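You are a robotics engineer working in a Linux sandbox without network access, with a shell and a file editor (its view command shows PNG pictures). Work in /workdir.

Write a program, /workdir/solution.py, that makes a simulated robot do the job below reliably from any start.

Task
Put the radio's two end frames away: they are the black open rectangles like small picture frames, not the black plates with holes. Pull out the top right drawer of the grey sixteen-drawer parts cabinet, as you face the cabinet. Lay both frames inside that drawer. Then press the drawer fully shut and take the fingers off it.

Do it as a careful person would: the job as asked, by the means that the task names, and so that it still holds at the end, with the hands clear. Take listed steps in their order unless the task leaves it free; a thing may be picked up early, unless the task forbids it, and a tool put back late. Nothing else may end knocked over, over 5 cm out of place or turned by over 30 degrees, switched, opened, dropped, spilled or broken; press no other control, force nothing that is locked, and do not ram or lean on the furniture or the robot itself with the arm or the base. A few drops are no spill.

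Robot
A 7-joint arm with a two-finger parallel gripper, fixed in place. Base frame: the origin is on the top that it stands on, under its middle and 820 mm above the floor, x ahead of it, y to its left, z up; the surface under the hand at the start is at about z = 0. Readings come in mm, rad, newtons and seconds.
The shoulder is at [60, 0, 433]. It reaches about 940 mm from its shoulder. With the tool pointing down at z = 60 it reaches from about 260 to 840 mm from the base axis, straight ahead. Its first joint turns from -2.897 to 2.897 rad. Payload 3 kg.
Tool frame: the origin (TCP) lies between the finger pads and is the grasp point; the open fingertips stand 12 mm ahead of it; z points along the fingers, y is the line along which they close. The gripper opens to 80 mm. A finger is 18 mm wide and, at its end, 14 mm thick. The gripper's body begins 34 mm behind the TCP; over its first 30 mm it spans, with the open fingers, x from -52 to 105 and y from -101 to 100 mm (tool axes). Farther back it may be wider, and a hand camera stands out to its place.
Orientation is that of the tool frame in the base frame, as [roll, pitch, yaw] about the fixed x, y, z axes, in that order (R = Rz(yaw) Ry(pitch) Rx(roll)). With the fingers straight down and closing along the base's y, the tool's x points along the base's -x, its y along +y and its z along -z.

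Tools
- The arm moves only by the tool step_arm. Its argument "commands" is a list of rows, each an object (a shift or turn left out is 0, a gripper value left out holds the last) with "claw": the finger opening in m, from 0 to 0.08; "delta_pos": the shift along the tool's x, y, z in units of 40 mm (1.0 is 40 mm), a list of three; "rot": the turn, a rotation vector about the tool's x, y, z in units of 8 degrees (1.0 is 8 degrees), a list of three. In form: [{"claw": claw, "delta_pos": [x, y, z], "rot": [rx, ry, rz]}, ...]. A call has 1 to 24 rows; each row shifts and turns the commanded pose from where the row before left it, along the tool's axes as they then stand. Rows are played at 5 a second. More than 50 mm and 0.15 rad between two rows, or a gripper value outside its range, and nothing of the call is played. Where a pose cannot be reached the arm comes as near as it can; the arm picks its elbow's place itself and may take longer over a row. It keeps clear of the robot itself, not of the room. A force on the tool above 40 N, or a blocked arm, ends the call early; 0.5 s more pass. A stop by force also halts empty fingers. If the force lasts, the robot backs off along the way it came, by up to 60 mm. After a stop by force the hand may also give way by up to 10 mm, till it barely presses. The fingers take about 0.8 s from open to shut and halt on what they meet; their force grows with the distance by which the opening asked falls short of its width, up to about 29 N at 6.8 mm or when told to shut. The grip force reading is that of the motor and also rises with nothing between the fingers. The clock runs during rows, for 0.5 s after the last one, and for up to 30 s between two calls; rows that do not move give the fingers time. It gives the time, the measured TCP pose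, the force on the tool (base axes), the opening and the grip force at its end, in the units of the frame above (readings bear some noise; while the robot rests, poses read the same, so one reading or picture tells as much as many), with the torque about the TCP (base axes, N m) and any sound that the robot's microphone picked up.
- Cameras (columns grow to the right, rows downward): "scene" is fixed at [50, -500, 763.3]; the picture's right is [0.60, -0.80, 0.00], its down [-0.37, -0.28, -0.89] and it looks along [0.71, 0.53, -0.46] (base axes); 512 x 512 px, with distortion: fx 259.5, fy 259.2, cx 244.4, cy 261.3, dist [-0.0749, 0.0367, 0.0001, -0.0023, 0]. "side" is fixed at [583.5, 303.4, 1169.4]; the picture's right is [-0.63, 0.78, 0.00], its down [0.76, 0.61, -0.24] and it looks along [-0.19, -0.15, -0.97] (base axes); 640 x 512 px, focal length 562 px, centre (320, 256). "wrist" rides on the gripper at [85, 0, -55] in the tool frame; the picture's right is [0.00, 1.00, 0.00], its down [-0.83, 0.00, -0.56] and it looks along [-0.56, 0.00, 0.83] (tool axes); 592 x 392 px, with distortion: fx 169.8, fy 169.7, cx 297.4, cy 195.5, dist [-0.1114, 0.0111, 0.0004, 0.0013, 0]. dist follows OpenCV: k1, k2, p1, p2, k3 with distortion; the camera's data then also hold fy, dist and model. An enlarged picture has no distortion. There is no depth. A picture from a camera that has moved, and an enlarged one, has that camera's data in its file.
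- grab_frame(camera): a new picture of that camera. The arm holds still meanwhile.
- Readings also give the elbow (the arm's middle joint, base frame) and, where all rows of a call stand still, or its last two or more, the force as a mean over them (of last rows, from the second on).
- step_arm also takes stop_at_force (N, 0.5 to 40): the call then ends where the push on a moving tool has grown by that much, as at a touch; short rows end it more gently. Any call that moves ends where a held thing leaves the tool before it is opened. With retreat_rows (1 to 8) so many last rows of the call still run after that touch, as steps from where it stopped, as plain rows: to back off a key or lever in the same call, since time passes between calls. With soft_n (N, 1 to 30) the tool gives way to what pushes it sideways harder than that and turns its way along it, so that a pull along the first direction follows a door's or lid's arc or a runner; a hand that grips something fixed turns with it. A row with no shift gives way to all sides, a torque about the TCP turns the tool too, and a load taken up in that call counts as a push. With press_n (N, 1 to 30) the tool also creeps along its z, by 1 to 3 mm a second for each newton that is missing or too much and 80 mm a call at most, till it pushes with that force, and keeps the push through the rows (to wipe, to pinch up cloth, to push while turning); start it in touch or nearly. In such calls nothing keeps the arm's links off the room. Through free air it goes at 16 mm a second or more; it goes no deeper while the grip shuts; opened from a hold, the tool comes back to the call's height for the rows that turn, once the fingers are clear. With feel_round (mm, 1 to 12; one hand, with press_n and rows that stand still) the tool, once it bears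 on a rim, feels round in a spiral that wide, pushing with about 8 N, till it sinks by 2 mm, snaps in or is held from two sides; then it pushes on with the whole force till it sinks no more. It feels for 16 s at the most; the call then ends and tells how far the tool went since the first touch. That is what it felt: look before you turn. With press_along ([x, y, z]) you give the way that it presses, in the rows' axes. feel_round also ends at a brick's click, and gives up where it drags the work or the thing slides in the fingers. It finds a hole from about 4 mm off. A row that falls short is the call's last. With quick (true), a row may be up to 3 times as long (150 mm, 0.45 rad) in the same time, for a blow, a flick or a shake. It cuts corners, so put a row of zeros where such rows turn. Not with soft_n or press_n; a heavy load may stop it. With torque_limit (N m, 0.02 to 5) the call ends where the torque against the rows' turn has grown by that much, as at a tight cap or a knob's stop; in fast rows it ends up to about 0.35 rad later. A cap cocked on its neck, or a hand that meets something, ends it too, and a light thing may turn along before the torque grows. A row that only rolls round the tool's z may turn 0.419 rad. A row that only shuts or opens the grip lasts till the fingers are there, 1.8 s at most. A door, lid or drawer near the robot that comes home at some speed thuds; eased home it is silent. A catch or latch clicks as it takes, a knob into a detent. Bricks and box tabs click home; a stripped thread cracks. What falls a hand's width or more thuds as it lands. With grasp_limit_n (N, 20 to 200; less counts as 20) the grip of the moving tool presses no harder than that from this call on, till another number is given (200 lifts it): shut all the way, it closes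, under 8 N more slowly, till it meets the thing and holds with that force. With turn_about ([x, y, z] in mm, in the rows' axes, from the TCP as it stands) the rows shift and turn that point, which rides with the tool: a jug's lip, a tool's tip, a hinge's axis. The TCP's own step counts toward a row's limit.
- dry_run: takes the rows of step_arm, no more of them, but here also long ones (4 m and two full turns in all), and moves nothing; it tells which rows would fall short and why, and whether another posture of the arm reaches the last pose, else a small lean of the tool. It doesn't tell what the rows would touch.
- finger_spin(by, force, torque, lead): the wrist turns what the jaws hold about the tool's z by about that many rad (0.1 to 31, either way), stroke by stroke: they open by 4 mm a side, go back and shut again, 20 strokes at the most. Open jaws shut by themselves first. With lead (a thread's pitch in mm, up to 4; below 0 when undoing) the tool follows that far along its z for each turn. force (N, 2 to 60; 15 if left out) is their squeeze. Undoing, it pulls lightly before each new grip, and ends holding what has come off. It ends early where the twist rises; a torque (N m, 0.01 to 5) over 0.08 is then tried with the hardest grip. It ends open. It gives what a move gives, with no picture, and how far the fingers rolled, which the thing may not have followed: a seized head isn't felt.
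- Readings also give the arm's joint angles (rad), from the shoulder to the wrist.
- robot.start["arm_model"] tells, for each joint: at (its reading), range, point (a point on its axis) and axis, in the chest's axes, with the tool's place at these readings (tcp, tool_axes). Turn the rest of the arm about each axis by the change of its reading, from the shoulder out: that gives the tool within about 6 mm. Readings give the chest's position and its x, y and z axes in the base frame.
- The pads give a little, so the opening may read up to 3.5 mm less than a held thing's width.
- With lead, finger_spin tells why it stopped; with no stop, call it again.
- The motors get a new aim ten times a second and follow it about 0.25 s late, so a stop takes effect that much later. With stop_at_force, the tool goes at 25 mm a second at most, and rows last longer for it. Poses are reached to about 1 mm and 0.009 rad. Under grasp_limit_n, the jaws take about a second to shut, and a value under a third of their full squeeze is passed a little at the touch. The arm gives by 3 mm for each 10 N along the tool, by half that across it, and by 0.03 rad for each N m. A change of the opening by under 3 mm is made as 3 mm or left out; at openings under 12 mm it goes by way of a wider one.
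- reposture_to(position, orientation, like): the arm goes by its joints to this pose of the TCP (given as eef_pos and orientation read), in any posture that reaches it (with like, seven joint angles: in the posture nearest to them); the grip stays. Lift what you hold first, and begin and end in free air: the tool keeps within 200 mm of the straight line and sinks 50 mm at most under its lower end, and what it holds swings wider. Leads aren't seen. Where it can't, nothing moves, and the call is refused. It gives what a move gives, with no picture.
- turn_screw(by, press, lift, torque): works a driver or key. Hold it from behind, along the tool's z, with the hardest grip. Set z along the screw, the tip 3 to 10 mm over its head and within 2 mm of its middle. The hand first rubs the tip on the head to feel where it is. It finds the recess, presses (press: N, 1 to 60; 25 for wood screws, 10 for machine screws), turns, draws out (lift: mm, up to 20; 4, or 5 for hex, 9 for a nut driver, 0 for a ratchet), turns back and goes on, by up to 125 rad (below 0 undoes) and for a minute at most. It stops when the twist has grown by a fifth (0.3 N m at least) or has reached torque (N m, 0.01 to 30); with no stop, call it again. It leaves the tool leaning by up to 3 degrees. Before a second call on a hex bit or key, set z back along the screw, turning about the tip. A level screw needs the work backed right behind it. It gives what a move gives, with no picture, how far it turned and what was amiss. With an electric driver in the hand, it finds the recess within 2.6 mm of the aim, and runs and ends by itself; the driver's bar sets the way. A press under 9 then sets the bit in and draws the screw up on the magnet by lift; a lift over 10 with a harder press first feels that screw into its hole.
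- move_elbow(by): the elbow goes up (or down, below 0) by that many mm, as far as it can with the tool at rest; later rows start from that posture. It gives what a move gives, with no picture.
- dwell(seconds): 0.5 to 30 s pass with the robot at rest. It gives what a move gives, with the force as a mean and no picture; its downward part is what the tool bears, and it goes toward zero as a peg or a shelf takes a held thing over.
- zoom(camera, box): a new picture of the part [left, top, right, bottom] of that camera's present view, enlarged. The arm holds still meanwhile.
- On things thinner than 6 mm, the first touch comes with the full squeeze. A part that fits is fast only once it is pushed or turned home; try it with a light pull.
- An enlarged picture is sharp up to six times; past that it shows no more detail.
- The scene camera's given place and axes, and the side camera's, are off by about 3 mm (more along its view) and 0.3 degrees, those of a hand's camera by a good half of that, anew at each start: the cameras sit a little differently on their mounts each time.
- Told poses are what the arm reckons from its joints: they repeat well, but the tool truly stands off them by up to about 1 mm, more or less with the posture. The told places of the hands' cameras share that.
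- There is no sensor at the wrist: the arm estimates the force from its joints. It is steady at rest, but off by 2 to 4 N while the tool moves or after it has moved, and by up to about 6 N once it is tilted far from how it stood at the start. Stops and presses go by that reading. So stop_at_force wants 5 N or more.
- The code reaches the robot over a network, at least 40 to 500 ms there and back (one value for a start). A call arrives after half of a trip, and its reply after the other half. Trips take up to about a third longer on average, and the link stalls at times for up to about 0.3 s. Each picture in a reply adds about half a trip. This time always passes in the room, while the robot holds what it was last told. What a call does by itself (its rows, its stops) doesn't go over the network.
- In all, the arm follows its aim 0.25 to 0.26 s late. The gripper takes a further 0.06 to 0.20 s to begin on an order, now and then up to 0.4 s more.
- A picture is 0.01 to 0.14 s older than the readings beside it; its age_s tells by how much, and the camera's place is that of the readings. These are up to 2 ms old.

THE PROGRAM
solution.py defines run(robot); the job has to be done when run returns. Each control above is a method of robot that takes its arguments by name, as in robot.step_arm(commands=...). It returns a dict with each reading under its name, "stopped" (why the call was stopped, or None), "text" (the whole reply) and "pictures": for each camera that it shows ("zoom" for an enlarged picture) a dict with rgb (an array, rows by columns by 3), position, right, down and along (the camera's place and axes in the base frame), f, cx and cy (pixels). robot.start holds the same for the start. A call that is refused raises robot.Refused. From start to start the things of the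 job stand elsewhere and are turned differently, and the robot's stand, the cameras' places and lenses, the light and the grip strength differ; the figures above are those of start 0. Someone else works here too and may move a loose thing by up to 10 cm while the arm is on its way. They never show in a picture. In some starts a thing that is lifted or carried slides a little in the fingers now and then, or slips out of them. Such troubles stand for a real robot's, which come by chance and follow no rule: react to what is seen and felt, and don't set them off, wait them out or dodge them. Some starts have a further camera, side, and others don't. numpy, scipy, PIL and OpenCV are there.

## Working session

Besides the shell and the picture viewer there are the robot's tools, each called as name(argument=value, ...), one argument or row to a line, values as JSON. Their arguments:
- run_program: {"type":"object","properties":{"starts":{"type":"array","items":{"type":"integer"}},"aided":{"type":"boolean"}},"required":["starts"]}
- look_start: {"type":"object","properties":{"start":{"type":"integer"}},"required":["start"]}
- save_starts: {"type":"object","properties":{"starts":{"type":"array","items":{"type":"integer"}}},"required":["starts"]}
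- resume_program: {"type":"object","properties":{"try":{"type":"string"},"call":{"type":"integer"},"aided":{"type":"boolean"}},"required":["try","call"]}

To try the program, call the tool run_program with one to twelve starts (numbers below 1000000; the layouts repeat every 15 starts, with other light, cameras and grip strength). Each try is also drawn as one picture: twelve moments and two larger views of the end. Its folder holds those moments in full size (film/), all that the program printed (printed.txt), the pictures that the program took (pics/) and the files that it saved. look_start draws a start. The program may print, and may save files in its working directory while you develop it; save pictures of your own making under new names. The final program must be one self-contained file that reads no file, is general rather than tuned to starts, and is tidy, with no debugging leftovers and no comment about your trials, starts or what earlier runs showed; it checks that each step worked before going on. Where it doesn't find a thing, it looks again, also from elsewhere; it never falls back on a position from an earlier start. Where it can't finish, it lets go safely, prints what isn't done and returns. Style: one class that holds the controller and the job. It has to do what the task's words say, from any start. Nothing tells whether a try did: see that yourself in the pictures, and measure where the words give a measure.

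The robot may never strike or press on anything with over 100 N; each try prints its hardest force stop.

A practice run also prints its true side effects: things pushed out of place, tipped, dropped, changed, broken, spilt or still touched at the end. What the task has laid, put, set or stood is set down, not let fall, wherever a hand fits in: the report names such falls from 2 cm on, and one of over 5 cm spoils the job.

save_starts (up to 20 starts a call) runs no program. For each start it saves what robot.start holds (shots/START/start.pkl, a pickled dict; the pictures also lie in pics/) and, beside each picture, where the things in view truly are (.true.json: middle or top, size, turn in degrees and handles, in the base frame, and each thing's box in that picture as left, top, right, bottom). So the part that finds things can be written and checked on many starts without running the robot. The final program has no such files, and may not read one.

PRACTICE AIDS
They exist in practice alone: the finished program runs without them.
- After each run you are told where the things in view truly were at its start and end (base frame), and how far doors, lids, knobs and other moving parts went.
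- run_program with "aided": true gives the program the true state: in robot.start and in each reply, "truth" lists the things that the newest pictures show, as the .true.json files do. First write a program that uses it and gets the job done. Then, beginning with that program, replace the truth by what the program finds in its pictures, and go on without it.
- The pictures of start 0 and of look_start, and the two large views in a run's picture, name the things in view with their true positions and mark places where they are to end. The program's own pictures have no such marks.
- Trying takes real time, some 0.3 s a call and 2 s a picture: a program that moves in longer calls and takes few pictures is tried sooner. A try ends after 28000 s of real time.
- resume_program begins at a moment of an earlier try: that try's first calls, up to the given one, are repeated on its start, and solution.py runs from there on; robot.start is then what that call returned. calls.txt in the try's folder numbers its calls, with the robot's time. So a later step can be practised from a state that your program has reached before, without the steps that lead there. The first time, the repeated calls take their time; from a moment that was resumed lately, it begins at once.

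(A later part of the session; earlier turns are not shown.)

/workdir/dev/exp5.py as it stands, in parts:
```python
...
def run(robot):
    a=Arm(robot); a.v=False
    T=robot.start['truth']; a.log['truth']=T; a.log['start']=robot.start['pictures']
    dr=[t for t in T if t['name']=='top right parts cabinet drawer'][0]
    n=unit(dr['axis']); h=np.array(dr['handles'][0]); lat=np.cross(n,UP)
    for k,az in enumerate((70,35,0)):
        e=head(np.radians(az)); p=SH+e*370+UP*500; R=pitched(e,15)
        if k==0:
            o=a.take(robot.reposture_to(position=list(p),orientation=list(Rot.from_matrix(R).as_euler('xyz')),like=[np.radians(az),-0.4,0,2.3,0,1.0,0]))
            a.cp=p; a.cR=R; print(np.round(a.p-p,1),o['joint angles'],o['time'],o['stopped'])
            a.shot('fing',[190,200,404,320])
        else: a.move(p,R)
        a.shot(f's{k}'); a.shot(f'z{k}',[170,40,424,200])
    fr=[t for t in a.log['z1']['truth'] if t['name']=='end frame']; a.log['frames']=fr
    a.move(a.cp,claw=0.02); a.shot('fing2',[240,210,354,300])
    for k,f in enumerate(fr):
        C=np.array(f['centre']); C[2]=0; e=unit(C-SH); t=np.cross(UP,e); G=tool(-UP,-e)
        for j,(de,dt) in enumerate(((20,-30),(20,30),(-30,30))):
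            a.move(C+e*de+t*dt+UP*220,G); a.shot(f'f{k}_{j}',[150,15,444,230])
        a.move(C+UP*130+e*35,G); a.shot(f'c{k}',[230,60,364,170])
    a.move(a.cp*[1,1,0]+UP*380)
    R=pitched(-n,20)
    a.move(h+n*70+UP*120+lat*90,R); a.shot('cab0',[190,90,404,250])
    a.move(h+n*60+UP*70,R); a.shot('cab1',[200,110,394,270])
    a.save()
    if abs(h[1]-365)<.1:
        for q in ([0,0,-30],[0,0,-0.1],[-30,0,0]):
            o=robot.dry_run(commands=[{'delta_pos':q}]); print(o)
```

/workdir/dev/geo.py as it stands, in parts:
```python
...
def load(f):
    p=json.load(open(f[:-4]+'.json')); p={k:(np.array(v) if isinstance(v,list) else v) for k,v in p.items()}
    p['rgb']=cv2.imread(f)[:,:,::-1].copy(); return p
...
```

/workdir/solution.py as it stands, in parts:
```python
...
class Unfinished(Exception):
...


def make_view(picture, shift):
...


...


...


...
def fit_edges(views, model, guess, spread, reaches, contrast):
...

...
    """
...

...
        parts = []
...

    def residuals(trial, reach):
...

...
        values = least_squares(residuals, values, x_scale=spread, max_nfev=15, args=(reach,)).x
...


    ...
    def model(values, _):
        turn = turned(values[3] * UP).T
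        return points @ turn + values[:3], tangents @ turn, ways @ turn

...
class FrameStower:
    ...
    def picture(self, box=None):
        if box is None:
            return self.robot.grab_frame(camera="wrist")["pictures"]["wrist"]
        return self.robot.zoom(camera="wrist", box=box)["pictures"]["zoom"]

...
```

run_program(
  starts=[20,22,23,25,26,29,33,36],
  aided=true,
)

```text
start 20: the program ran to its end; ended at 32 s after 33 calls; force stops 0; side effects: none; picture: runs/006_start20/film.png
truly, at the start (base frame, mm): top right parts cabinet drawer middle [665.0, 364.0, 248.0], slid to 0.0 (shut 0.0, open 125.0); end frame middle [418.0, -156.0, 4.0], turned -87.0 degrees; end frame middle [605.0, -64.0, 3.0], turned -74.0 degrees
truly, at the end (base frame, mm): top right parts cabinet drawer middle [665.0, 364.0, 248.0], slid to 0.0 (shut 0.0, open 125.0); end frame middle [418.0, -156.0, 4.0], turned -87.0 degrees; top right parts cabinet drawer inside top [667.0, 364.0, 231.0], turned -90.0 degrees; end frame middle [605.0, -64.0, 3.0], turned -74.0 degrees; red toroid core middle [610.0, 453.0, 235.0], turned -77.0 degrees; red toroid core middle [639.0, 464.0, 235.0], turned -80.0 degrees; top third parts cabinet drawer middle [665.0, 461.0, 248.0], slid to 0.0 (shut 0.0, open 125.0); quartz crystal middle [609.0, 351.0, 160.0], turned -94.0 degrees; red toroid core middle [667.0, 461.0, 235.0], turned -81.0 degrees; quartz crystal middle [641.0, 369.0, 160.0], turned -76.0 degrees; second right parts cabinet drawer middle [665.0, 364.0, 175.0], slid to 0.0 (shut 0.0, open 125.0); spare control knob middle [612.0, 462.0, 165.0], turned -98.0 degrees; quartz crystal middle [666.0, 367.0, 160.0], turned -101.0 degrees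; red toroid core middle [694.0, 473.0, 235.0], turned -105.0 degrees; spare control knob middle [638.0, 464.0, 165.0], turned -94.0 degrees; second third parts cabinet drawer middle [665.0, 461.0, 175.0], slid to 0.0 (shut 0.0, open 125.0)
truly, parts that move: top right parts cabinet drawer slides from 0 (shut) to 125 (open) mm: 0 at the start, 0 to 0 on the way, 0 at the end; clear screw box lid turns from 0 (shut) to 175 (open) degrees: 95 at the start, 95 to 95 on the way, 95 at the end; top third parts cabinet drawer slides from 0 (shut) to 125 (open) mm: 0 at the start, 0 to 0 on the way, 0 at the end; top second parts cabinet drawer slides from 0 (shut) to 125 (open) mm: 0 at the start, 0 to 0 on the way, 0 at the end; second third parts cabinet drawer slides from 0 (shut) to 125 (open) mm: 0 at the start, 0 to 0 on the way, 0 at the end; second right parts cabinet drawer slides from 0 (shut) to 125 (open) mm: 0 at the start, 0 to 0 on the way, 0 at the end; second second parts cabinet drawer slides from 0 (shut) to 125 (open) mm: 0 at the start, 0 to 0 on the way, 0 at the end; top left parts cabinet drawer slides from 0 (shut) to 125 (open) mm: 0 at the start, 0 to 0 on the way, 0 at the end
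[-0.7  0.1 -0.3] [1.196, -0.764, 0.023, 2.651, 0.024, 0.995, -0.019] 2.7 None

start 22: the program ran to its end; ended at 27 s after 33 calls; force stops 0; side effects: none; picture: runs/006_start22/film.png
truly, at the start (base frame, mm): top right parts cabinet drawer middle [212.0, 728.0, 248.0], slid to 0.0 (shut 0.0, open 125.0); end frame middle [406.0, 185.0, 4.0], turned -42.0 degrees; end frame middle [474.0, 330.0, 5.0], turned -143.0 degrees
truly, at the end (base frame, mm): top right parts cabinet drawer middle [212.0, 728.0, 248.0], slid to 0.0 (shut 0.0, open 125.0); end frame middle [406.0, 185.0, 4.0], turned -42.0 degrees; top right parts cabinet drawer inside top [213.0, 729.0, 231.0], turned -45.0 degrees; end frame middle [474.0, 330.0, 5.0], turned -143.0 degrees; red toroid core middle [111.0, 752.0, 235.0], turned -32.0 degrees; red toroid core middle [123.0, 780.0, 235.0], turned -35.0 degrees; top third parts cabinet drawer middle [143.0, 797.0, 248.0], slid to 0.0 (shut 0.0, open 125.0); quartz crystal middle [182.0, 679.0, 160.0], turned -49.0 degrees; red toroid core middle [145.0, 798.0, 235.0], turned -36.0 degrees; quartz crystal middle [192.0, 714.0, 160.0], turned -31.0 degrees; second right parts cabinet drawer middle [212.0, 728.0, 175.0], slid to 0.0 (shut 0.0, open 125.0); spare control knob middle [105.0, 759.0, 165.0], turned -53.0 degrees; quartz crystal middle [210.0, 731.0, 160.0], turned -56.0 degrees; red toroid core middle [155.0, 825.0, 235.0], turned -60.0 degrees; spare control knob middle [122.0, 779.0, 165.0], turned -48.0 degrees; second third parts cabinet drawer middle [143.0, 797.0, 175.0], slid to 0.0 (shut 0.0, open 125.0)
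truly, parts that move: top right parts cabinet drawer slides from 0 (shut) to 125 (open) mm: 0 at the start, 0 to 0 on the way, 0 at the end; clear screw box lid turns from 0 (shut) to 175 (open) degrees: 95 at the start, 95 to 95 on the way, 95 at the end; top third parts cabinet drawer slides from 0 (shut) to 125 (open) mm: 0 at the start, 0 to 0 on the way, 0 at the end; top second parts cabinet drawer slides from 0 (shut) to 125 (open) mm: 0 at the start, 0 to 0 on the way, 0 at the end; second third parts cabinet drawer slides from 0 (shut) to 125 (open) mm: 0 at the start, 0 to 0 on the way, 0 at the end; second right parts cabinet drawer slides from 0 (shut) to 125 (open) mm: 0 at the start, 0 to 0 on the way, 0 at the end; second second parts cabinet drawer slides from 0 (shut) to 125 (open) mm: 0 at the start, 0 to 0 on the way, 0 at the end; top left parts cabinet drawer slides from 0 (shut) to 125 (open) mm: 0 at the start, 0 to 0 on the way, 0 at the end
[-0.  -0.5  0.7] [1.197, -0.766, 0.021, 2.651, 0.017, 0.995, -0.014] 3.1 None

start 23: the program ran to its end; ended at 31 s after 33 calls; force stops 0; side effects: none; picture: runs/006_start23/film.png
truly, at the start (base frame, mm): top right parts cabinet drawer middle [248.0, 693.0, 248.0], slid to 0.0 (shut 0.0, open 125.0); end frame middle [441.0, 150.0, 4.0], turned -42.0 degrees; end frame middle [559.0, 258.0, 5.0], turned -142.0 degrees
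truly, at the end (base frame, mm): top right parts cabinet drawer middle [248.0, 693.0, 248.0], slid to 0.0 (shut 0.0, open 125.0); end frame middle [441.0, 150.0, 4.0], turned -42.0 degrees; top right parts cabinet drawer inside top [249.0, 694.0, 231.0], turned -45.0 degrees; end frame middle [559.0, 258.0, 5.0], turned -142.0 degrees; red toroid core middle [147.0, 716.0, 235.0], turned -32.0 degrees; red toroid core middle [159.0, 744.0, 235.0], turned -35.0 degrees; top third parts cabinet drawer middle [179.0, 761.0, 248.0], slid to 0.0 (shut 0.0, open 125.0); quartz crystal middle [218.0, 644.0, 160.0], turned -49.0 degrees; red toroid core middle [181.0, 763.0, 235.0], turned -36.0 degrees; quartz crystal middle [227.0, 679.0, 160.0], turned -31.0 degrees; second right parts cabinet drawer middle [248.0, 693.0, 175.0], slid to 0.0 (shut 0.0, open 125.0); spare control knob middle [141.0, 724.0, 165.0], turned -53.0 degrees; red toroid core middle [191.0, 790.0, 235.0], turned -60.0 degrees; quartz crystal middle [246.0, 695.0, 160.0], turned -56.0 degrees; spare control knob middle [158.0, 743.0, 165.0], turned -49.0 degrees; second third parts cabinet drawer middle [179.0, 761.0, 175.0], slid to 0.0 (shut 0.0, open 125.0)
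truly, parts that move: top right parts cabinet drawer slides from 0 (shut) to 125 (open) mm: 0 at the start, 0 to 0 on the way, 0 at the end; clear screw box lid turns from 0 (shut) to 175 (open) degrees: 95 at the start, 95 to 95 on the way, 95 at the end; bench power switch turns from -12 (shut) to 12 (open) degrees: 12 at the start, 12 to 12 on the way, 12 at the end; top third parts cabinet drawer slides from 0 (shut) to 125 (open) mm: 0 at the start, 0 to 0 on the way, 0 at the end; top second parts cabinet drawer slides from 0 (shut) to 125 (open) mm: 0 at the start, 0 to 0 on the way, 0 at the end; second third parts cabinet drawer slides from 0 (shut) to 125 (open) mm: 0 at the start, 0 to 0 on the way, 0 at the end; second right parts cabinet drawer slides from 0 (shut) to 125 (open) mm: 0 at the start, 0 to 0 on the way, 0 at the end; second second parts cabinet drawer slides from 0 (shut) to 125 (open) mm: 0 at the start, 0 to 0 on the way, 0 at the end
[-0.2  0.2  0. ] [1.197, -0.764, 0.021, 2.651, 0.019, 0.995, -0.014] 2.7 None

start 25: the program ran to its end; ended at 42 s after 33 calls; force stops 0; side effects: none; picture: runs/006_start25/film.png
truly, at the start (base frame, mm): top right parts cabinet drawer middle [177.0, 763.0, 248.0], slid to 0.0 (shut 0.0, open 125.0); end frame middle [371.0, 220.0, 4.0], turned -42.0 degrees; end frame middle [397.0, 308.0, 3.0], turned -140.0 degrees
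truly, at the end (base frame, mm): top right parts cabinet drawer middle [177.0, 763.0, 248.0], slid to 0.0 (shut 0.0, open 125.0); end frame middle [371.0, 220.0, 4.0], turned -42.0 degrees; top right parts cabinet drawer inside top [178.0, 764.0, 231.0], turned -45.0 degrees; end frame middle [397.0, 308.0, 3.0], turned -140.0 degrees; red toroid core middle [76.0, 787.0, 235.0], turned -32.0 degrees; red toroid core middle [88.0, 815.0, 235.0], turned -35.0 degrees; top third parts cabinet drawer middle [108.0, 832.0, 248.0], slid to 0.0 (shut 0.0, open 125.0); quartz crystal middle [147.0, 714.0, 160.0], turned -49.0 degrees; red toroid core middle [110.0, 833.0, 235.0], turned -36.0 degrees; quartz crystal middle [157.0, 749.0, 160.0], turned -31.0 degrees; second right parts cabinet drawer middle [177.0, 763.0, 175.0], slid to 0.0 (shut 0.0, open 125.0); spare control knob middle [70.0, 794.0, 165.0], turned -53.0 degrees; quartz crystal middle [175.0, 766.0, 160.0], turned -56.0 degrees; red toroid core middle [120.0, 861.0, 235.0], turned -60.0 degrees; spare control knob middle [87.0, 814.0, 165.0], turned -49.0 degrees; second third parts cabinet drawer middle [108.0, 832.0, 175.0], slid to 0.0 (shut 0.0, open 125.0)
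truly, parts that move: top right parts cabinet drawer slides from 0 (shut) to 125 (open) mm: 0 at the start, 0 to 0 on the way, 0 at the end; clear screw box lid turns from 0 (shut) to 175 (open) degrees: 95 at the start, 95 to 95 on the way, 95 at the end; top third parts cabinet drawer slides from 0 (shut) to 125 (open) mm: 0 at the start, 0 to 0 on the way, 0 at the end; top second parts cabinet drawer slides from 0 (shut) to 125 (open) mm: 0 at the start, 0 to 0 on the way, 0 at the end; second third parts cabinet drawer slides from 0 (shut) to 125 (open) mm: 0 at the start, 0 to 0 on the way, 0 at the end; second right parts cabinet drawer slides from 0 (shut) to 125 (open) mm: 0 at the start, 0 to 0 on the way, 0 at the end; second second parts cabinet drawer slides from 0 (shut) to 125 (open) mm: 0 at the start, 0 to 0 on the way, 0 at the end; top left parts cabinet drawer slides from 0 (shut) to 125 (open) mm: 0 at the start, 0 to 0 on the way, 0 at the end
[-0.  -0.7 -0.5] [1.197, -0.768, 0.019, 2.656, 0.021, 0.991, -0.023] 2.2 None

start 26: the program ran to its end; ended at 26 s after 33 calls; force stops 0; side effects: none; picture: runs/006_start26/film.png
truly, at the start (base frame, mm): top right parts cabinet drawer middle [283.0, 657.0, 248.0], slid to 0.0 (shut 0.0, open 125.0); end frame middle [477.0, 115.0, 4.0], turned -42.0 degrees; top right parts cabinet drawer inside top [284.0, 658.0, 231.0], turned -45.0 degrees; end frame middle [538.0, 229.0, 6.0], turned 30.0 degrees
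truly, at the end (base frame, mm): top right parts cabinet drawer middle [283.0, 657.0, 248.0], slid to 0.0 (shut 0.0, open 125.0); end frame middle [477.0, 115.0, 4.0], turned -42.0 degrees; top right parts cabinet drawer inside top [284.0, 658.0, 231.0], turned -45.0 degrees; end frame middle [538.0, 229.0, 6.0], turned 30.0 degrees; red toroid core middle [182.0, 681.0, 235.0], turned -32.0 degrees; red toroid core middle [194.0, 709.0, 235.0], turned -35.0 degrees; top third parts cabinet drawer middle [214.0, 726.0, 248.0], slid to 0.0 (shut 0.0, open 125.0); quartz crystal middle [253.0, 608.0, 160.0], turned -49.0 degrees; red toroid core middle [216.0, 727.0, 235.0], turned -36.0 degrees; quartz crystal middle [262.0, 643.0, 160.0], turned -31.0 degrees; second right parts cabinet drawer middle [283.0, 657.0, 175.0], slid to 0.0 (shut 0.0, open 125.0); spare control knob middle [176.0, 688.0, 165.0], turned -53.0 degrees; quartz crystal middle [281.0, 660.0, 160.0], turned -56.0 degrees; red toroid core middle [226.0, 755.0, 235.0], turned -60.0 degrees; spare control knob middle [193.0, 708.0, 165.0], turned -48.0 degrees; second third parts cabinet drawer middle [214.0, 726.0, 175.0], slid to 0.0 (shut 0.0, open 125.0)
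truly, parts that move: top right parts cabinet drawer slides from 0 (shut) to 125 (open) mm: 0 at the start, 0 to 0 on the way, 0 at the end; clear screw box lid turns from 0 (shut) to 175 (open) degrees: 95 at the start, 95 to 95 on the way, 95 at the end; top third parts cabinet drawer slides from 0 (shut) to 125 (open) mm: 0 at the start, 0 to 0 on the way, 0 at the end; top second parts cabinet drawer slides from 0 (shut) to 125 (open) mm: 0 at the start, 0 to 0 on the way, 0 at the end; second third parts cabinet drawer slides from 0 (shut) to 125 (open) mm: 0 at the start, 0 to 0 on the way, 0 at the end; second right parts cabinet drawer slides from 0 (shut) to 125 (open) mm: 0 at the start, 0 to 0 on the way, 0 at the end; second second parts cabinet drawer slides from 0 (shut) to 125 (open) mm: 0 at the start, 0 to 0 on the way, 0 at the end; top left parts cabinet drawer slides from 0 (shut) to 125 (open) mm: 0 at the start, 0 to 0 on the way, 0 at the end
[ 0.6  0.5 -0.4] [1.196, -0.761, 0.023, 2.649, 0.019, 0.995, -0.019] 2.5 None

start 29: the program ran to its end; ended at 30 s after 36 calls; force stops 0; side effects: none; picture: runs/006_start29/film.png
truly, at the start (base frame, mm): top right parts cabinet drawer middle [665.0, 365.0, 248.0], slid to 0.0 (shut 0.0, open 125.0); end frame middle [418.0, -156.0, 4.0], turned -87.0 degrees; top right parts cabinet drawer inside top [667.0, 365.0, 231.0], turned -90.0 degrees; end frame middle [615.0, -10.0, 3.0], turned -94.0 degrees
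truly, at the end (base frame, mm): top right parts cabinet drawer middle [665.0, 365.0, 248.0], slid to 0.0 (shut 0.0, open 125.0); end frame middle [418.0, -156.0, 4.0], turned -87.0 degrees; top right parts cabinet drawer inside top [667.0, 365.0, 231.0], turned -90.0 degrees; end frame middle [615.0, -10.0, 3.0], turned -94.0 degrees; red toroid core middle [610.0, 453.0, 235.0], turned -77.0 degrees; red toroid core middle [639.0, 464.0, 235.0], turned -80.0 degrees; top third parts cabinet drawer middle [665.0, 462.0, 248.0], slid to 0.0 (shut 0.0, open 125.0); quartz crystal middle [609.0, 351.0, 160.0], turned -94.0 degrees; red toroid core middle [667.0, 461.0, 235.0], turned -81.0 degrees; quartz crystal middle [641.0, 369.0, 160.0], turned -76.0 degrees; second right parts cabinet drawer middle [665.0, 365.0, 175.0], slid to 0.0 (shut 0.0, open 125.0); spare control knob middle [611.0, 462.0, 165.0], turned -98.0 degrees; red toroid core middle [694.0, 473.0, 235.0], turned -105.0 degrees; quartz crystal middle [665.0, 367.0, 160.0], turned -101.0 degrees; spare control knob middle [638.0, 464.0, 165.0], turned -94.0 degrees; second third parts cabinet drawer middle [665.0, 462.0, 175.0], slid to 0.0 (shut 0.0, open 125.0)
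truly, parts that move: top right parts cabinet drawer slides from 0 (shut) to 125 (open) mm: 0 at the start, 0 to 0 on the way, 0 at the end; clear screw box lid turns from 0 (shut) to 175 (open) degrees: 95 at the start, 95 to 95 on the way, 95 at the end; charger's contact lid turns from 0 (shut) to 110 (open) degrees: -0 at the start, -0 to -0 on the way, -0 at the end; second right parts cabinet drawer slides from 0 (shut) to 125 (open) mm: 0 at the start, 0 to 0 on the way, 0 at the end; top third parts cabinet drawer slides from 0 (shut) to 125 (open) mm: 0 at the start, 0 to 0 on the way, 0 at the end; top second parts cabinet drawer slides from 0 (shut) to 125 (open) mm: 0 at the start, 0 to 0 on the way, 0 at the end; second third parts cabinet drawer slides from 0 (shut) to 125 (open) mm: 0 at the start, 0 to 0 on the way, 0 at the end; second second parts cabinet drawer slides from 0 (shut) to 125 (open) mm: 0 at the start, 0 to 0 on the way, 0 at the end
: [{'name': 'top right parts cabinet drawer', 'centre': [665.0, 365.0, 248.0], 'handles': [[582.0, 365.0, 263.0]], 'moves': 'slides', 'axis': [-1.0, 0.0, 0.0], 'now': 0.0, 'shut_open': [0.0, 125.0]}, {'name': 'end frame', 'centre': [418.0, -156.0, 4.0], 'size': [86.0, 48.0, 5.0], 'yaw': -87.0, 'tilt': 0, 'foot_top_z': [2.0, 7.0]}, {'name': 'top right parts cabinet drawer inside', 'top': [667.0, 365.0, 231.0], 'size': [83.0, 145.0], 'yaw': -90.0}, {'name': 'end frame', 'centre': [615.0, -10.0, 3.0], 'size': [84.0, 44.0, 5.0], 'yaw': -94.0, 'tilt': 0, 'foot_top_z': [0.0, 5.0]}, {'name': 'red toroid core', 'centre': [610.0, 453.0, 235.0], 'size': [24.0, 21.0, 8.0], 'yaw': -77.0, 'tilt': 0, 'foot_top_z': [231.0, 239.0]}, {'name': 'red toroid core', 'centre': [639.0, 464.0, 235.0], 'size': [24.0, 21.0, 8.0], 'yaw':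 -80.0, 'tilt': 0, 'foot_top_z': [231.0, 239.0]}, {'name': 'top third parts cabinet drawer', 'centre': [665.0, 462.0, 248.0], 'handles': [[582.0, 462.0, 263.0]], 'moves': 'slides', 'axis': [-1.0, 0.0, 0.0], 'now': 0.0, 'shut_open': [0.0, 125.0]}, {'name': 'quartz crystal', 'centre': [609.0, 351.0, 160.0], 'size': [24.0, 11.0, 5.0], 'yaw': -94.0, 'tilt': 0, 'foot_top_z': [158.0, 162.0]}, {'name': 'red toroid core', 'centre': [667.0, 461.0, 235.0], 'size': [24.0, 21.0, 8.0], 'yaw': -81.0, 'tilt': 0, 'foot_top_z': [231.0, 239.0]}, {'name': 'quartz crystal', 'centre': [641.0, 369.0, 160.0], 'size': [24.0, 11.0, 5.0], 'yaw': -76.0, 'tilt': 0, 'foot_top_z': [158.0, 162.0]}, {'name': 'second right parts cabinet drawer', 'centre': [665.0, 365.0, 175.0], 'handles': [[582.0, 365.0, 190.0]], 'moves': 'slides', 'axis': [-1.0, 0.0, 0.0], 'now': 0.0, 'shut_open': [0.0, 125.0]}, {'name': 'spare control knob', 'centre': [611.0, 462.0, 165.0], 'size': [17.0, 17.0, 14.0], 'yaw': -98.0, 'tilt': 0, 'foot_top_z': [158.0, 172.0]}, {'name': 'red toroid core', 'centre': [694.0, 473.0, 235.0], 'size': [24.0, 21.0, 8.0], 'yaw': -105.0, 'tilt': 0, 'foot_top_z': [231.0, 239.0]}, {'name': 'quartz crystal', 'centre': [665.0, 367.0, 160.0], 'size': [24.0, 11.0, 5.0], 'yaw': -101.0, 'tilt': 0, 'foot_top_z': [158.0, 162.0]}, {'name': 'spare control knob', 'centre': [638.0, 464.0, 165.0], 'size': [17.0, 17.0, 14.0], 'yaw': -94.0, 'tilt': 0, 'foot_top_z': [158.0, 172.0]}, {'name': 'second third parts cabinet drawer', 'centre': [665.0, 462.0, 175.0], 'handles': [[582.0, 462.0, 190.0]], 'moves': 'slides', 'axis': [-1.0, 0.0, 0.0], 'now': 0.0, 'shut_open': [0.0, 125.0]}], 'pictures': {}}

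start 33: the program ran to its end; ended at 29 s after 33 calls; force stops 0; side effects: none; picture: runs/006_start33/film.png
truly, at the start (base frame, mm): top right parts cabinet drawer middle [141.0, 799.0, 248.0], slid to 0.0 (shut 0.0, open 125.0); end frame middle [335.0, 256.0, 4.0], turned -42.0 degrees; end frame middle [375.0, 475.0, 3.0], turned 152.0 degrees; red toroid core middle [40.0, 822.0, 235.0], turned -32.0 degrees
truly, at the end (base frame, mm): top right parts cabinet drawer middle [141.0, 799.0, 248.0], slid to 0.0 (shut 0.0, open 125.0); end frame middle [335.0, 256.0, 4.0], turned -42.0 degrees; top right parts cabinet drawer inside top [143.0, 800.0, 231.0], turned -45.0 degrees; end frame middle [375.0, 475.0, 3.0], turned 152.0 degrees; red toroid core middle [40.0, 822.0, 235.0], turned -32.0 degrees; red toroid core middle [53.0, 850.0, 235.0], turned -35.0 degrees; top third parts cabinet drawer middle [73.0, 867.0, 248.0], slid to 0.0 (shut 0.0, open 125.0); quartz crystal middle [112.0, 750.0, 160.0], turned -49.0 degrees; red toroid core middle [74.0, 869.0, 235.0], turned -36.0 degrees; quartz crystal middle [121.0, 785.0, 160.0], turned -31.0 degrees; second right parts cabinet drawer middle [141.0, 799.0, 175.0], slid to 0.0 (shut 0.0, open 125.0); spare control knob middle [35.0, 830.0, 165.0], turned -53.0 degrees; quartz crystal middle [140.0, 801.0, 160.0], turned -56.0 degrees; red toroid core middle [85.0, 896.0, 235.0], turned -60.0 degrees; spare control knob middle [52.0, 850.0, 165.0], turned -48.0 degrees; second third parts cabinet drawer middle [73.0, 867.0, 175.0], slid to 0.0 (shut 0.0, open 125.0)
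truly, parts that move: top right parts cabinet drawer slides from 0 (shut) to 125 (open) mm: 0 at the start, 0 to 0 on the way, 0 at the end; clear screw box lid turns from 0 (shut) to 175 (open) degrees: 95 at the start, 95 to 95 on the way, 95 at the end; charger's contact lid turns from 0 (shut) to 110 (open) degrees: -0 at the start, -0 to -0 on the way, -0 at the end; second right parts cabinet drawer slides from 0 (shut) to 125 (open) mm: 0 at the start, 0 to 0 on the way, 0 at the end; top third parts cabinet drawer slides from 0 (shut) to 125 (open) mm: 0 at the start, 0 to 0 on the way, 0 at the end; top second parts cabinet drawer slides from 0 (shut) to 125 (open) mm: 0 at the start, 0 to 0 on the way, 0 at the end; second third parts cabinet drawer slides from 0 (shut) to 125 (open) mm: 0 at the start, 0 to 0 on the way, 0 at the end; second second parts cabinet drawer slides from 0 (shut) to 125 (open) mm: 0 at the start, 0 to 0 on the way, 0 at the end
[-0.1 -0.6 -0.1] [1.201, -0.766, 0.017, 2.651, 0.019, 0.997, -0.017] 2.8 None

start 36: the program ran to its end; ended at 35 s after 33 calls; force stops 0; side effects: none; picture: runs/006_start36/film.png
truly, at the start (base frame, mm): top right parts cabinet drawer middle [247.0, 693.0, 248.0], slid to 0.0 (shut 0.0, open 125.0); end frame middle [441.0, 150.0, 4.0], turned -42.0 degrees; top right parts cabinet drawer inside top [249.0, 694.0, 231.0], turned -45.0 degrees; end frame middle [537.0, 288.0, 5.0], turned -154.0 degrees
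truly, at the end (base frame, mm): top right parts cabinet drawer middle [247.0, 693.0, 248.0], slid to 0.0 (shut 0.0, open 125.0); end frame middle [441.0, 150.0, 4.0], turned -42.0 degrees; end frame middle [537.0, 288.0, 5.0], turned -154.0 degrees; red toroid core middle [146.0, 716.0, 235.0], turned -32.0 degrees; red toroid core middle [159.0, 744.0, 235.0], turned -35.0 degrees; top third parts cabinet drawer middle [179.0, 761.0, 248.0], slid to 0.0 (shut 0.0, open 125.0); quartz crystal middle [218.0, 644.0, 160.0], turned -49.0 degrees; red toroid core middle [180.0, 763.0, 235.0], turned -36.0 degrees; quartz crystal middle [227.0, 679.0, 160.0], turned -31.0 degrees; second right parts cabinet drawer middle [247.0, 693.0, 175.0], slid to 0.0 (shut 0.0, open 125.0); spare control knob middle [141.0, 724.0, 165.0], turned -53.0 degrees; red toroid core middle [191.0, 790.0, 235.0], turned -60.0 degrees; quartz crystal middle [246.0, 695.0, 160.0], turned -56.0 degrees; spare control knob middle [158.0, 743.0, 165.0], turned -48.0 degrees; second third parts cabinet drawer middle [179.0, 761.0, 175.0], slid to 0.0 (shut 0.0, open 125.0); spare control knob middle [183.0, 761.0, 165.0], turned -26.0 degrees
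truly, parts that move: top right parts cabinet drawer slides from 0 (shut) to 125 (open) mm: 0 at the start, 0 to 0 on the way, 0 at the end; clear screw box lid turns from 0 (shut) to 175 (open) degrees: 95 at the start, 95 to 95 on the way, 95 at the end; bench power switch turns from -12 (shut) to 12 (open) degrees: 12 at the start, 12 to 12 on the way, 12 at the end; top third parts cabinet drawer slides from 0 (shut) to 125 (open) mm: 0 at the start, 0 to 0 on the way, 0 at the end; top second parts cabinet drawer slides from 0 (shut) to 125 (open) mm: 0 at the start, 0 to 0 on the way, 0 at the end; second third parts cabinet drawer slides from 0 (shut) to 125 (open) mm: 0 at the start, 0 to 0 on the way, 0 at the end; second right parts cabinet drawer slides from 0 (shut) to 125 (open) mm: 0 at the start, 0 to 0 on the way, 0 at the end; second second parts cabinet drawer slides from 0 (shut) to 125 (open) mm: 0 at the start, 0 to 0 on the way, 0 at the end
[ 0.1  0.1 -0.2] [1.196, -0.764, 0.023, 2.651, 0.021, 0.993, -0.016] 2.2 None
```

```bash
cd /workdir/dev; cat > v1.py <<'EOF'
import cv2
import numpy as np
from scipy.optimize import least_squares
from scipy.spatial.transform import Rotation

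EX, EY, UP = np.eye(3)
FLAT = np.array([1.0, 1.0, 0.0])

# The hand, in tool axes (mm).
CAMERA_AT = np.array([85.0, 0.0, -55.0])
CAMERA_AXES = np.array([[0, 1, 0], [-0.8268, 0, -0.5625], [-0.5625, 0, 0.8268]])
FINGER_ROW = 0.21            # the fingers fill the hand camera's view below this slope
PAD_T=9.0; PAD_TIP=10.3

# The cabinet (mm): x out of its front, y to the right as one faces it, origin on the
# bench under the middle of the right column.
COLUMN, ROW = 97.0, 73.0
CABINET_RIGHT, CABINET_LEFT, CABINET_TOP, CABINET_DEPTH = 52.5, -343.5, 297.5, 156.0


def unit(v):
    return np.asarray(v, float) / np.linalg.norm(v)


def heading(angle):
    return np.array([np.cos(angle), np.sin(angle), 0.0])


def yawed(angle):
    return Rotation.from_rotvec(UP * angle).as_matrix()


def make_view(picture, shift=np.zeros(3)):
    """A picture with its camera, the camera moved by `shift` along its own axes."""
    axes = np.array([picture["right"], picture["down"], picture["along"]], float)
    grey = np.asarray(picture["rgb"], np.float32).mean(axis=2)
    return {"eye": np.asarray(picture["position"], float) + shift @ axes, "axes": axes,
            "f": picture["f"], "fy": picture.get("fy", picture["f"]),
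            "centre": (picture["cx"], picture["cy"]), "dist": picture.get("dist"),
            "grey": grey, "log": np.log(grey + 8.0), "last_row": FINGER_ROW}


def project(view, points):
    """Pixel columns and rows of points, and which of them the picture shows."""
    local = (points - view["eye"]) @ view["axes"].T
    depth = np.maximum(local[..., 2], 1e-3)
    x, y = np.clip(local[..., 0] / depth, -3, 3), np.clip(local[..., 1] / depth, -3, 3)
    seen = (local[..., 2] > 1) & (y < view["last_row"]) & (x * x + y * y < 6)
    if view["dist"] is not None:
        k1, k2, p1, p2 = view["dist"][:4]
        r = x * x + y * y
        gain = 1 + k1 * r + k2 * r * r
        x, y = (x * gain + 2 * p1 * x * y + p2 * (r + 2 * x * x),
                y * gain + 2 * p2 * x * y + p1 * (r + 2 * y * y))
    u, v = view["centre"][0] + view["f"] * x - 0.5, view["centre"][1] + view["fy"] * y - 0.5
    rows, columns = view["grey"].shape
    return u, v, seen & (u > 1) & (v > 1) & (u < columns - 2) & (v < rows - 2)


def sample(image, u, v):
    return cv2.remap(image, u.astype(np.float32), v.astype(np.float32), cv2.INTER_LINEAR,
                     borderMode=cv2.BORDER_REPLICATE)


def grid(centre, half, pitch, ex=EX):
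    """Points of a level square; columns run along ex, rows to the left of it."""
    steps = np.arange(-round(half / pitch), round(half / pitch) + 1) * pitch
    return centre + steps[None, :, None] * ex + steps[:, None, None] * np.cross(UP, ex)


def edge_points(edges, spacing):
    """Points along edges (from, to, way to the lighter side or 0), with tangents and ways."""
    points, tangents, ways = [], [], []
    for a, b, way in edges:
        a, b = np.asarray(a, float), np.asarray(b, float)
        count = max(2, int(np.linalg.norm(b - a) / spacing))
        points.append(np.linspace(a, b, count))
        tangents.append(np.tile(unit(b - a), (count, 1)))
        ways.append(np.tile(np.zeros(3) + way, (count, 1)))
    return np.vstack(points), np.vstack(tangents), np.vstack(ways)


def match_edges(view, points, tangents, ways, reach, contrast):
    """Looks within `reach` mm across each edge point for the step in brightness there."""
    u, v, seen = project(view, points)
    at = np.column_stack([u, v])
    along = np.column_stack(project(view, points + tangents)[:2]) - at
    along /= np.linalg.norm(along, axis=1, keepdims=True) + 1e-9
    across = along[:, ::-1] * [1, -1]
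    side = np.sum((np.column_stack(project(view, points + ways)[:2]) - at) * across, axis=1)
    across[side < 0] *= -1
    scale = view["f"] / np.median(np.linalg.norm(points - view["eye"], axis=1))
    span = max(2.0, reach * scale)
    offsets = np.arange(-span - 1, span + 1.01, 0.5)
    line = at[:, None] + offsets[None, :, None] * across[:, None]
    profile = np.mean([sample(view["grey"], *np.moveaxis(line + k * along[:, None], 2, 0))
                       for k in (-2, -1, 0, 1, 2)], axis=0)
    rise = profile[:, 4:] - profile[:, :-4]
    rise = np.where(ways.any(axis=1)[:, None], rise, np.abs(rise))
    rows = np.arange(len(points))
    peak = 1 + np.argmax(rise[:, 1:-1], axis=1)
    before, best, after = rise[rows, peak - 1], rise[rows, peak], rise[rows, peak + 1]
    nudge = np.clip((after - before) / np.maximum(2 * (2 * best - before - after), 1e-6), -1, 1)
    found = at + (offsets[peak + 2] + 0.5 * nudge)[:, None] * across
    strong = seen & (best > contrast * (profile[rows, peak + 2] + 8))
    return found, across / scale, strong, seen


def fit_edges(views, model, guess, spread, reaches, contrast=0.04):
    """Fits model(values, view) -> (points, tangents, ways) to the edges in the views.

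    `spread` tells how far each value may stray from its guess. Gives the values and the
    share of the visible model points that have an edge right on them."""
    guess, spread = np.asarray(guess, float), np.asarray(spread, float)
    values = guess.copy()

    def gaps(trial):
        parts = []
        for view, (found, across, strong, _) in zip(views, matches):
            at = np.column_stack(project(view, model(trial, view)[0])[:2])
            parts.append(np.sum((at - found) * across, axis=1)[strong])
        return np.concatenate(parts)

    for reach in reaches:
        matches = [match_edges(view, *model(values, view), reach, contrast) for view in views]

        def residuals(trial):
            gap = gaps(trial) / (reach / 4)
            return np.concatenate([np.sign(gap) * np.sqrt(np.log1p(gap * gap)),
                                   (trial - guess) / spread])

        values = least_squares(residuals, values, x_scale=spread, max_nfev=15).x
    visible = sum(match[3].sum() for match in matches)
    return values, np.sum(np.abs(gaps(values)) < reaches[-1] / 2) / max(visible, 20)


def camera_shift(picture, gap):
    """How far the hand camera sits off its told place, from the open finger pads in its view."""
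    view = dict(make_view(picture), eye=CAMERA_AT, axes=CAMERA_AXES, last_row=np.inf)
    edges = []
    for side in (-1, 1):
        inner, outer = side * (gap / 2 + 2), side * (gap / 2 + PAD_T)
        edges += [((9, outer, -3), (9, outer, 7), side * EY),
                  ((9, inner, PAD_TIP), (9, outer - side, PAD_TIP), UP)]
    points, tangents, ways = edge_points(edges, 0.5)
    return fit_edges([view], lambda shift, _: (points - shift @ CAMERA_AXES, tangents, ways),
                     np.zeros(3), [3, 3, 3], (5, 3, 1.2), contrast=0.15)


def cabinet_outline():
    """The cabinet's top, shelves and uprights, as edges."""
    back, top = -CABINET_DEPTH, CABINET_TOP
    level = [((x, CABINET_LEFT, z), (x, CABINET_RIGHT, z), 0)
             for x, z in [(back, top), (0, top)] + [(0, 4 + k * ROW) for k in range(4)]]
    level += [((0, y, top), (back, y, top), 0) for y in (CABINET_LEFT, CABINET_RIGHT)]
    uprights = [COLUMN / 2 - k * COLUMN for k in range(5)]
    return level, uprights


def cabinet_candidates(views, count=4):
    """Poses (x, y, yaw) at which the pictures' edges best line up with the cabinet's."""
    pitch, half = 5.0, 1200.0
    floor = grid(np.zeros(3), half, pitch)
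    level, uprights = cabinet_outline()
    heights = sorted({a[2] for a, _, _ in level})
    level_maps = {z: np.zeros(floor.shape[:2], np.complex64) for z in heights}
    upright_map = np.zeros(floor.shape[:2], np.float32)
    for view in views:
        smooth = cv2.GaussianBlur(view["log"], (0, 0), 1.0)
        slope_v, slope_u = np.gradient(smooth)

        def slopes(z):
            u, v, seen = project(view, floor + z * UP)
            gu, gv = sample(slope_u, u, v), sample(slope_v, u, v)
            power = gu * gu + gv * gv
            return u, v, gu + 1j * gv, seen * power / (power + 0.02 ** 2)

        for z in heights:
            u, v, slope, weight = slopes(z)
            (u_y, u_x), (v_y, v_x) = np.gradient(u), np.gradient(v)
            normal = slope.real * (u_x + 1j * u_y) + slope.imag * (v_x + 1j * v_y)
            level_maps[z] += weight * np.exp(2j * np.angle(normal))
        for z in np.arange(25, 280, 25):
            u, v, slope, weight = slopes(z)
            u_up, v_up, _ = project(view, floor + (z + 1) * UP)
            upright_map -= weight * np.cos(2 * np.angle(slope * (u_up - u - 1j * (v_up - v)))) / 11
    upright_map = cv2.GaussianBlur(upright_map, (0, 0), 0.8)

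    size, middle = floor.shape[0], floor.shape[0] // 2
    reachable = (np.linalg.norm(floor, axis=2) < 1000) & (floor[..., 0] < -250)
    peaks = []
    for yaw in np.radians(np.arange(0, 360, 2.0)):
        turn = cv2.getRotationMatrix2D((middle, middle), np.degrees(yaw), 1)

        def moved(image, x, y):
            return np.roll(image, (-round(y / pitch), -round(x / pitch)), axis=(0, 1))

        turned = {z: cv2.warpAffine((m * np.exp(-2j * yaw)).real.astype(np.float32), turn,
                                    (size, size)) for z, m in level_maps.items()}
        posts = cv2.warpAffine(upright_map, turn, (size, size))
        score = sum(moved(posts, 0, y) for y in uprights)
        for a, b, _ in level:
            length = np.abs(np.subtract(a, b)[:2] / pitch).astype(int) | 1
            line = cv2.blur(turned[a[2]], tuple(length.tolist()))
            score += (1 if a[0] == b[0] else -1) * moved(line, (a[0] + b[0]) / 2, (a[1] + b[1]) / 2)
        score[~reachable] = -np.inf
        for _ in range(2):
            row, column = np.unravel_index(np.argmax(score), score.shape)
            peaks.append((score[row, column], yawed(yaw) @ floor[row, column], yaw))
            score[max(row - 9, 0):row + 10, max(column - 9, 0):column + 10] = -np.inf
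    best = []
    for score, place, yaw in sorted(peaks, key=lambda peak: -peak[0]):
        if all(np.linalg.norm(place[:2] - other[:2]) > 45 for other, _ in best):
            best.append((np.array([place[0], place[1], yaw]), score))
    return best[:count]
EOF
cat > ld.py <<'EOF'
import pickle,glob,numpy as np
def logs(pat='../runs/006_start*/log.pkl'):
    for f in sorted(glob.glob(pat)):
        L=pickle.load(open(f,'rb')); L['name']=f.split('/')[2]
        dr=[t for t in L['truth'] if t['name']=='top right parts cabinet drawer'][0]
        n=np.array(dr['axis']); n/=np.linalg.norm(n); h=(np.array(dr['handles'][0])+np.array(dr['centre'])+83*n)/2
        L['cab']=np.array([*(h-10*n)[:2],np.arctan2(n[1],n[0])%(2*np.pi)])
        yield L
EOF
cat > t7.py <<'EOF'
from v1 import *; from ld import *; import time
np.set_printoptions(precision=2,suppress=True,linewidth=200)
S=[]
for L in list(logs())+list(logs('../runs/005_start*/log.pkl')):
    s,q=camera_shift(L['fing'],L['fing']['gap']); S.append(s)
    print(L['name'],s,round(q,2), camera_shift(L['fing2'],L['fing2']['gap']) if 'fing2' in L else '')
print(np.mean(S,0),np.std(S,0))
for L in logs():
    t=time.time(); c=cabinet_candidates([make_view(L[k]) for k in ('s0','s1','s2')])
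    print(L['name'],round(time.time()-t,1),[(np.round((p-L['cab'])*[1,1,57.3]),round(float(s),1)) for p,s in c])
EOF
python3 t7.py
```

```text
006_start20 [-0.17 -2.74  2.48] 1.0 (array([-0.22, -2.28,  3.79]), np.float64(1.0))
006_start22 [ 2.93 -0.39 -1.9 ] 1.0 (array([ 2.83, -0.02, -0.71]), np.float64(1.0))
006_start23 [-1.04  1.12 -0.75] 1.0 (array([-1.02,  1.55,  0.75]), np.float64(1.0))
006_start25 [-0.45 -2.06 -2.34] 1.0 (array([-0.4 , -1.63, -0.96]), np.float64(1.0))
006_start26 [ 0.95  0.75 -0.13] 1.0 (array([0.94, 1.16, 1.25]), np.float64(1.0))
006_start29 [0.42 0.02 2.55] 1.0 (array([0.46, 0.43, 3.87]), np.float64(1.0))
006_start33 [ 0.07  0.36 -0.83] 1.0 (array([-0.03,  0.72,  0.23]), np.float64(1.0))
006_start36 [ 0.6  -0.34  6.99] 1.0 (array([ 0.57, -0.02,  7.86]), np.float64(1.0))
005_start11 [ 0.84  1.13 -0.08] 1.0 
005_start13 [ 0.73 -0.63  0.97] 1.0 
005_start3 [-0.16 -1.08  0.95] 1.0 
005_start5 [-0.7  -0.28 -1.52] 1.0 
005_start7 [-0.28 -2.24  2.52] 0.97 
005_start9 [-1.73 -1.3  -2.12] 1.0 
[ 0.14 -0.55  0.49] [1.07 1.18 2.44]
006_start20 2.6 [(array([8., 1., 0.]), 18.0), (array([  8., 101.,   0.]), 12.4), (array([348., -39.,  90.]), 9.0), (array([-75., -24., -10.]), 7.5)]
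006_start22 2.6 [(array([ 3.,  3., -1.]), 9.3), (array([162.,  68., -49.]), 7.7), (array([155., -32., -49.]), 7.5), (array([-56.,  57.,  -1.]), 6.7)]
006_start23 2.4 [(array([ 2., -5., -1.]), 10.7), (array([-60.,  60.,  -1.]), 7.7), (array([161.,  71., -53.]), 7.6), (array([148., -23., -53.]), 7.6)]
006_start25 2.7 [(array([ 7.,  0., -1.]), 8.9), (array([165., -22., -45.]), 8.6), (array([165.,  78., -45.]), 8.5), (array([-55.,  65.,  -1.]), 6.6)]
006_start26 2.6 [(array([ 2.,  2., -1.]), 11.2), (array([158.,  47., -55.]), 7.9), (array([-67.,  74.,  -1.]), 7.9), (array([150., -13., -53.]), 7.7)]
006_start29 2.5 [(array([ 3., -5.,  0.]), 16.2), (array([  3., -95.,   0.]), 10.3), (array([-6., 85., -2.]), 10.1), (array([346., -24.,  94.]), 9.6)]
006_start33 2.5 [(array([164.,   7., -43.]), 8.6), (array([162.,  57., -43.]), 8.5), (array([165., -42., -45.]), 8.1), (array([12., -3., -1.]), 7.5)]
006_start36 2.7 [(array([-1., -1., -1.]), 10.0), (array([-70.,  71.,  -1.]), 7.3), (array([149.,  11., -51.]), 6.9), (array([160.,  60., -51.]), 6.8)]
```

```bash
cd /workdir/dev; sed -i 's/PAD_T=9.0; PAD_TIP=10.3/PAD_T=9.4; PAD_TIP=10.0/' v1.py; cat > t8.py <<'EOF'
from v1 import *; from ld import *
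np.set_printoptions(precision=2,suppress=True,linewidth=200)
def face(L,view,o,ex,ey,xr,yr,s):
    xs=np.arange(xr[0],xr[1],1/s); ys=np.arange(yr[0],yr[1],1/s)
    P=np.asarray(o,float)+xs[None,:,None]*ex+ys[:,None,None]*ey
    P=P@yawed(L['cab'][2]).T+[*L['cab'][:2],0]
    u,v,ok=project(view,P); g=sample(view['grey'],u,v); return g/np.median(g[ok])*ok,ok
def show(im,xr,yr,s):
    im=cv2.cvtColor(np.clip(im*130,0,255).astype('u1'),cv2.COLOR_GRAY2BGR)
    for g in range(int(np.ceil(xr[0]/10))*10,xr[1],10):
        k=int((g-xr[0])*s); cv2.line(im,(k,0),(k,8),(0,255,0),1); cv2.putText(im,str(g),(k-8,20),0,.33,(0,255,255),1)
    for g in range(int(np.ceil(yr[0]/10))*10,yr[1],10):
        k=int((g-yr[0])*s); cv2.line(im,(0,k),(8,k),(0,255,0),1); cv2.putText(im,str(g),(10,k+3),0,.33,(0,255,255),1)
    return im
Ls=list(logs()); S=[]
for L in Ls:
    L['s']=camera_shift(L['fing'],L['fing']['gap'])[0]; S.append(L['s']); print(L['s'],camera_shift(L['fing2'],L['fing2']['gap'])[0])
out=[]
for cam in ('cab0','cab1'):
    row=[]
    for o,ey,yr in (([2,0,0],-UP,(-305,-195)),([0,0,265],EX,(-60,50))):
        xr=(-160,70); a=[face(L,make_view(L[cam],L['s']),o,EY,ey,xr,yr,4) for L in Ls]
        row.append(show(sum(x for x,_ in a)/np.maximum(1,sum(k*1 for _,k in a)),xr,yr,4))
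    out.append(np.hstack(row))
cv2.imwrite('m.png',np.vstack(out))
EOF
python3 t8.py
```

```text
[-0.18 -2.81  1.47] [-0.22 -2.72  1.59]
[ 2.95 -0.44 -2.94] [ 2.89 -0.39 -3.  ]
[-1.04  1.09 -1.79] [-1.04  1.2  -1.53]
[-0.45 -2.14 -3.37] [-0.41 -2.05 -3.26]
[ 0.96  0.7  -1.17] [ 0.96  0.81 -0.99]
[ 0.43 -0.04  1.54] [0.47 0.06 1.7 ]
[ 0.06  0.31 -1.87] [-0.03  0.35 -2.01]
[ 0.6  -0.39  6.02] [ 0.58 -0.39  5.78]
```

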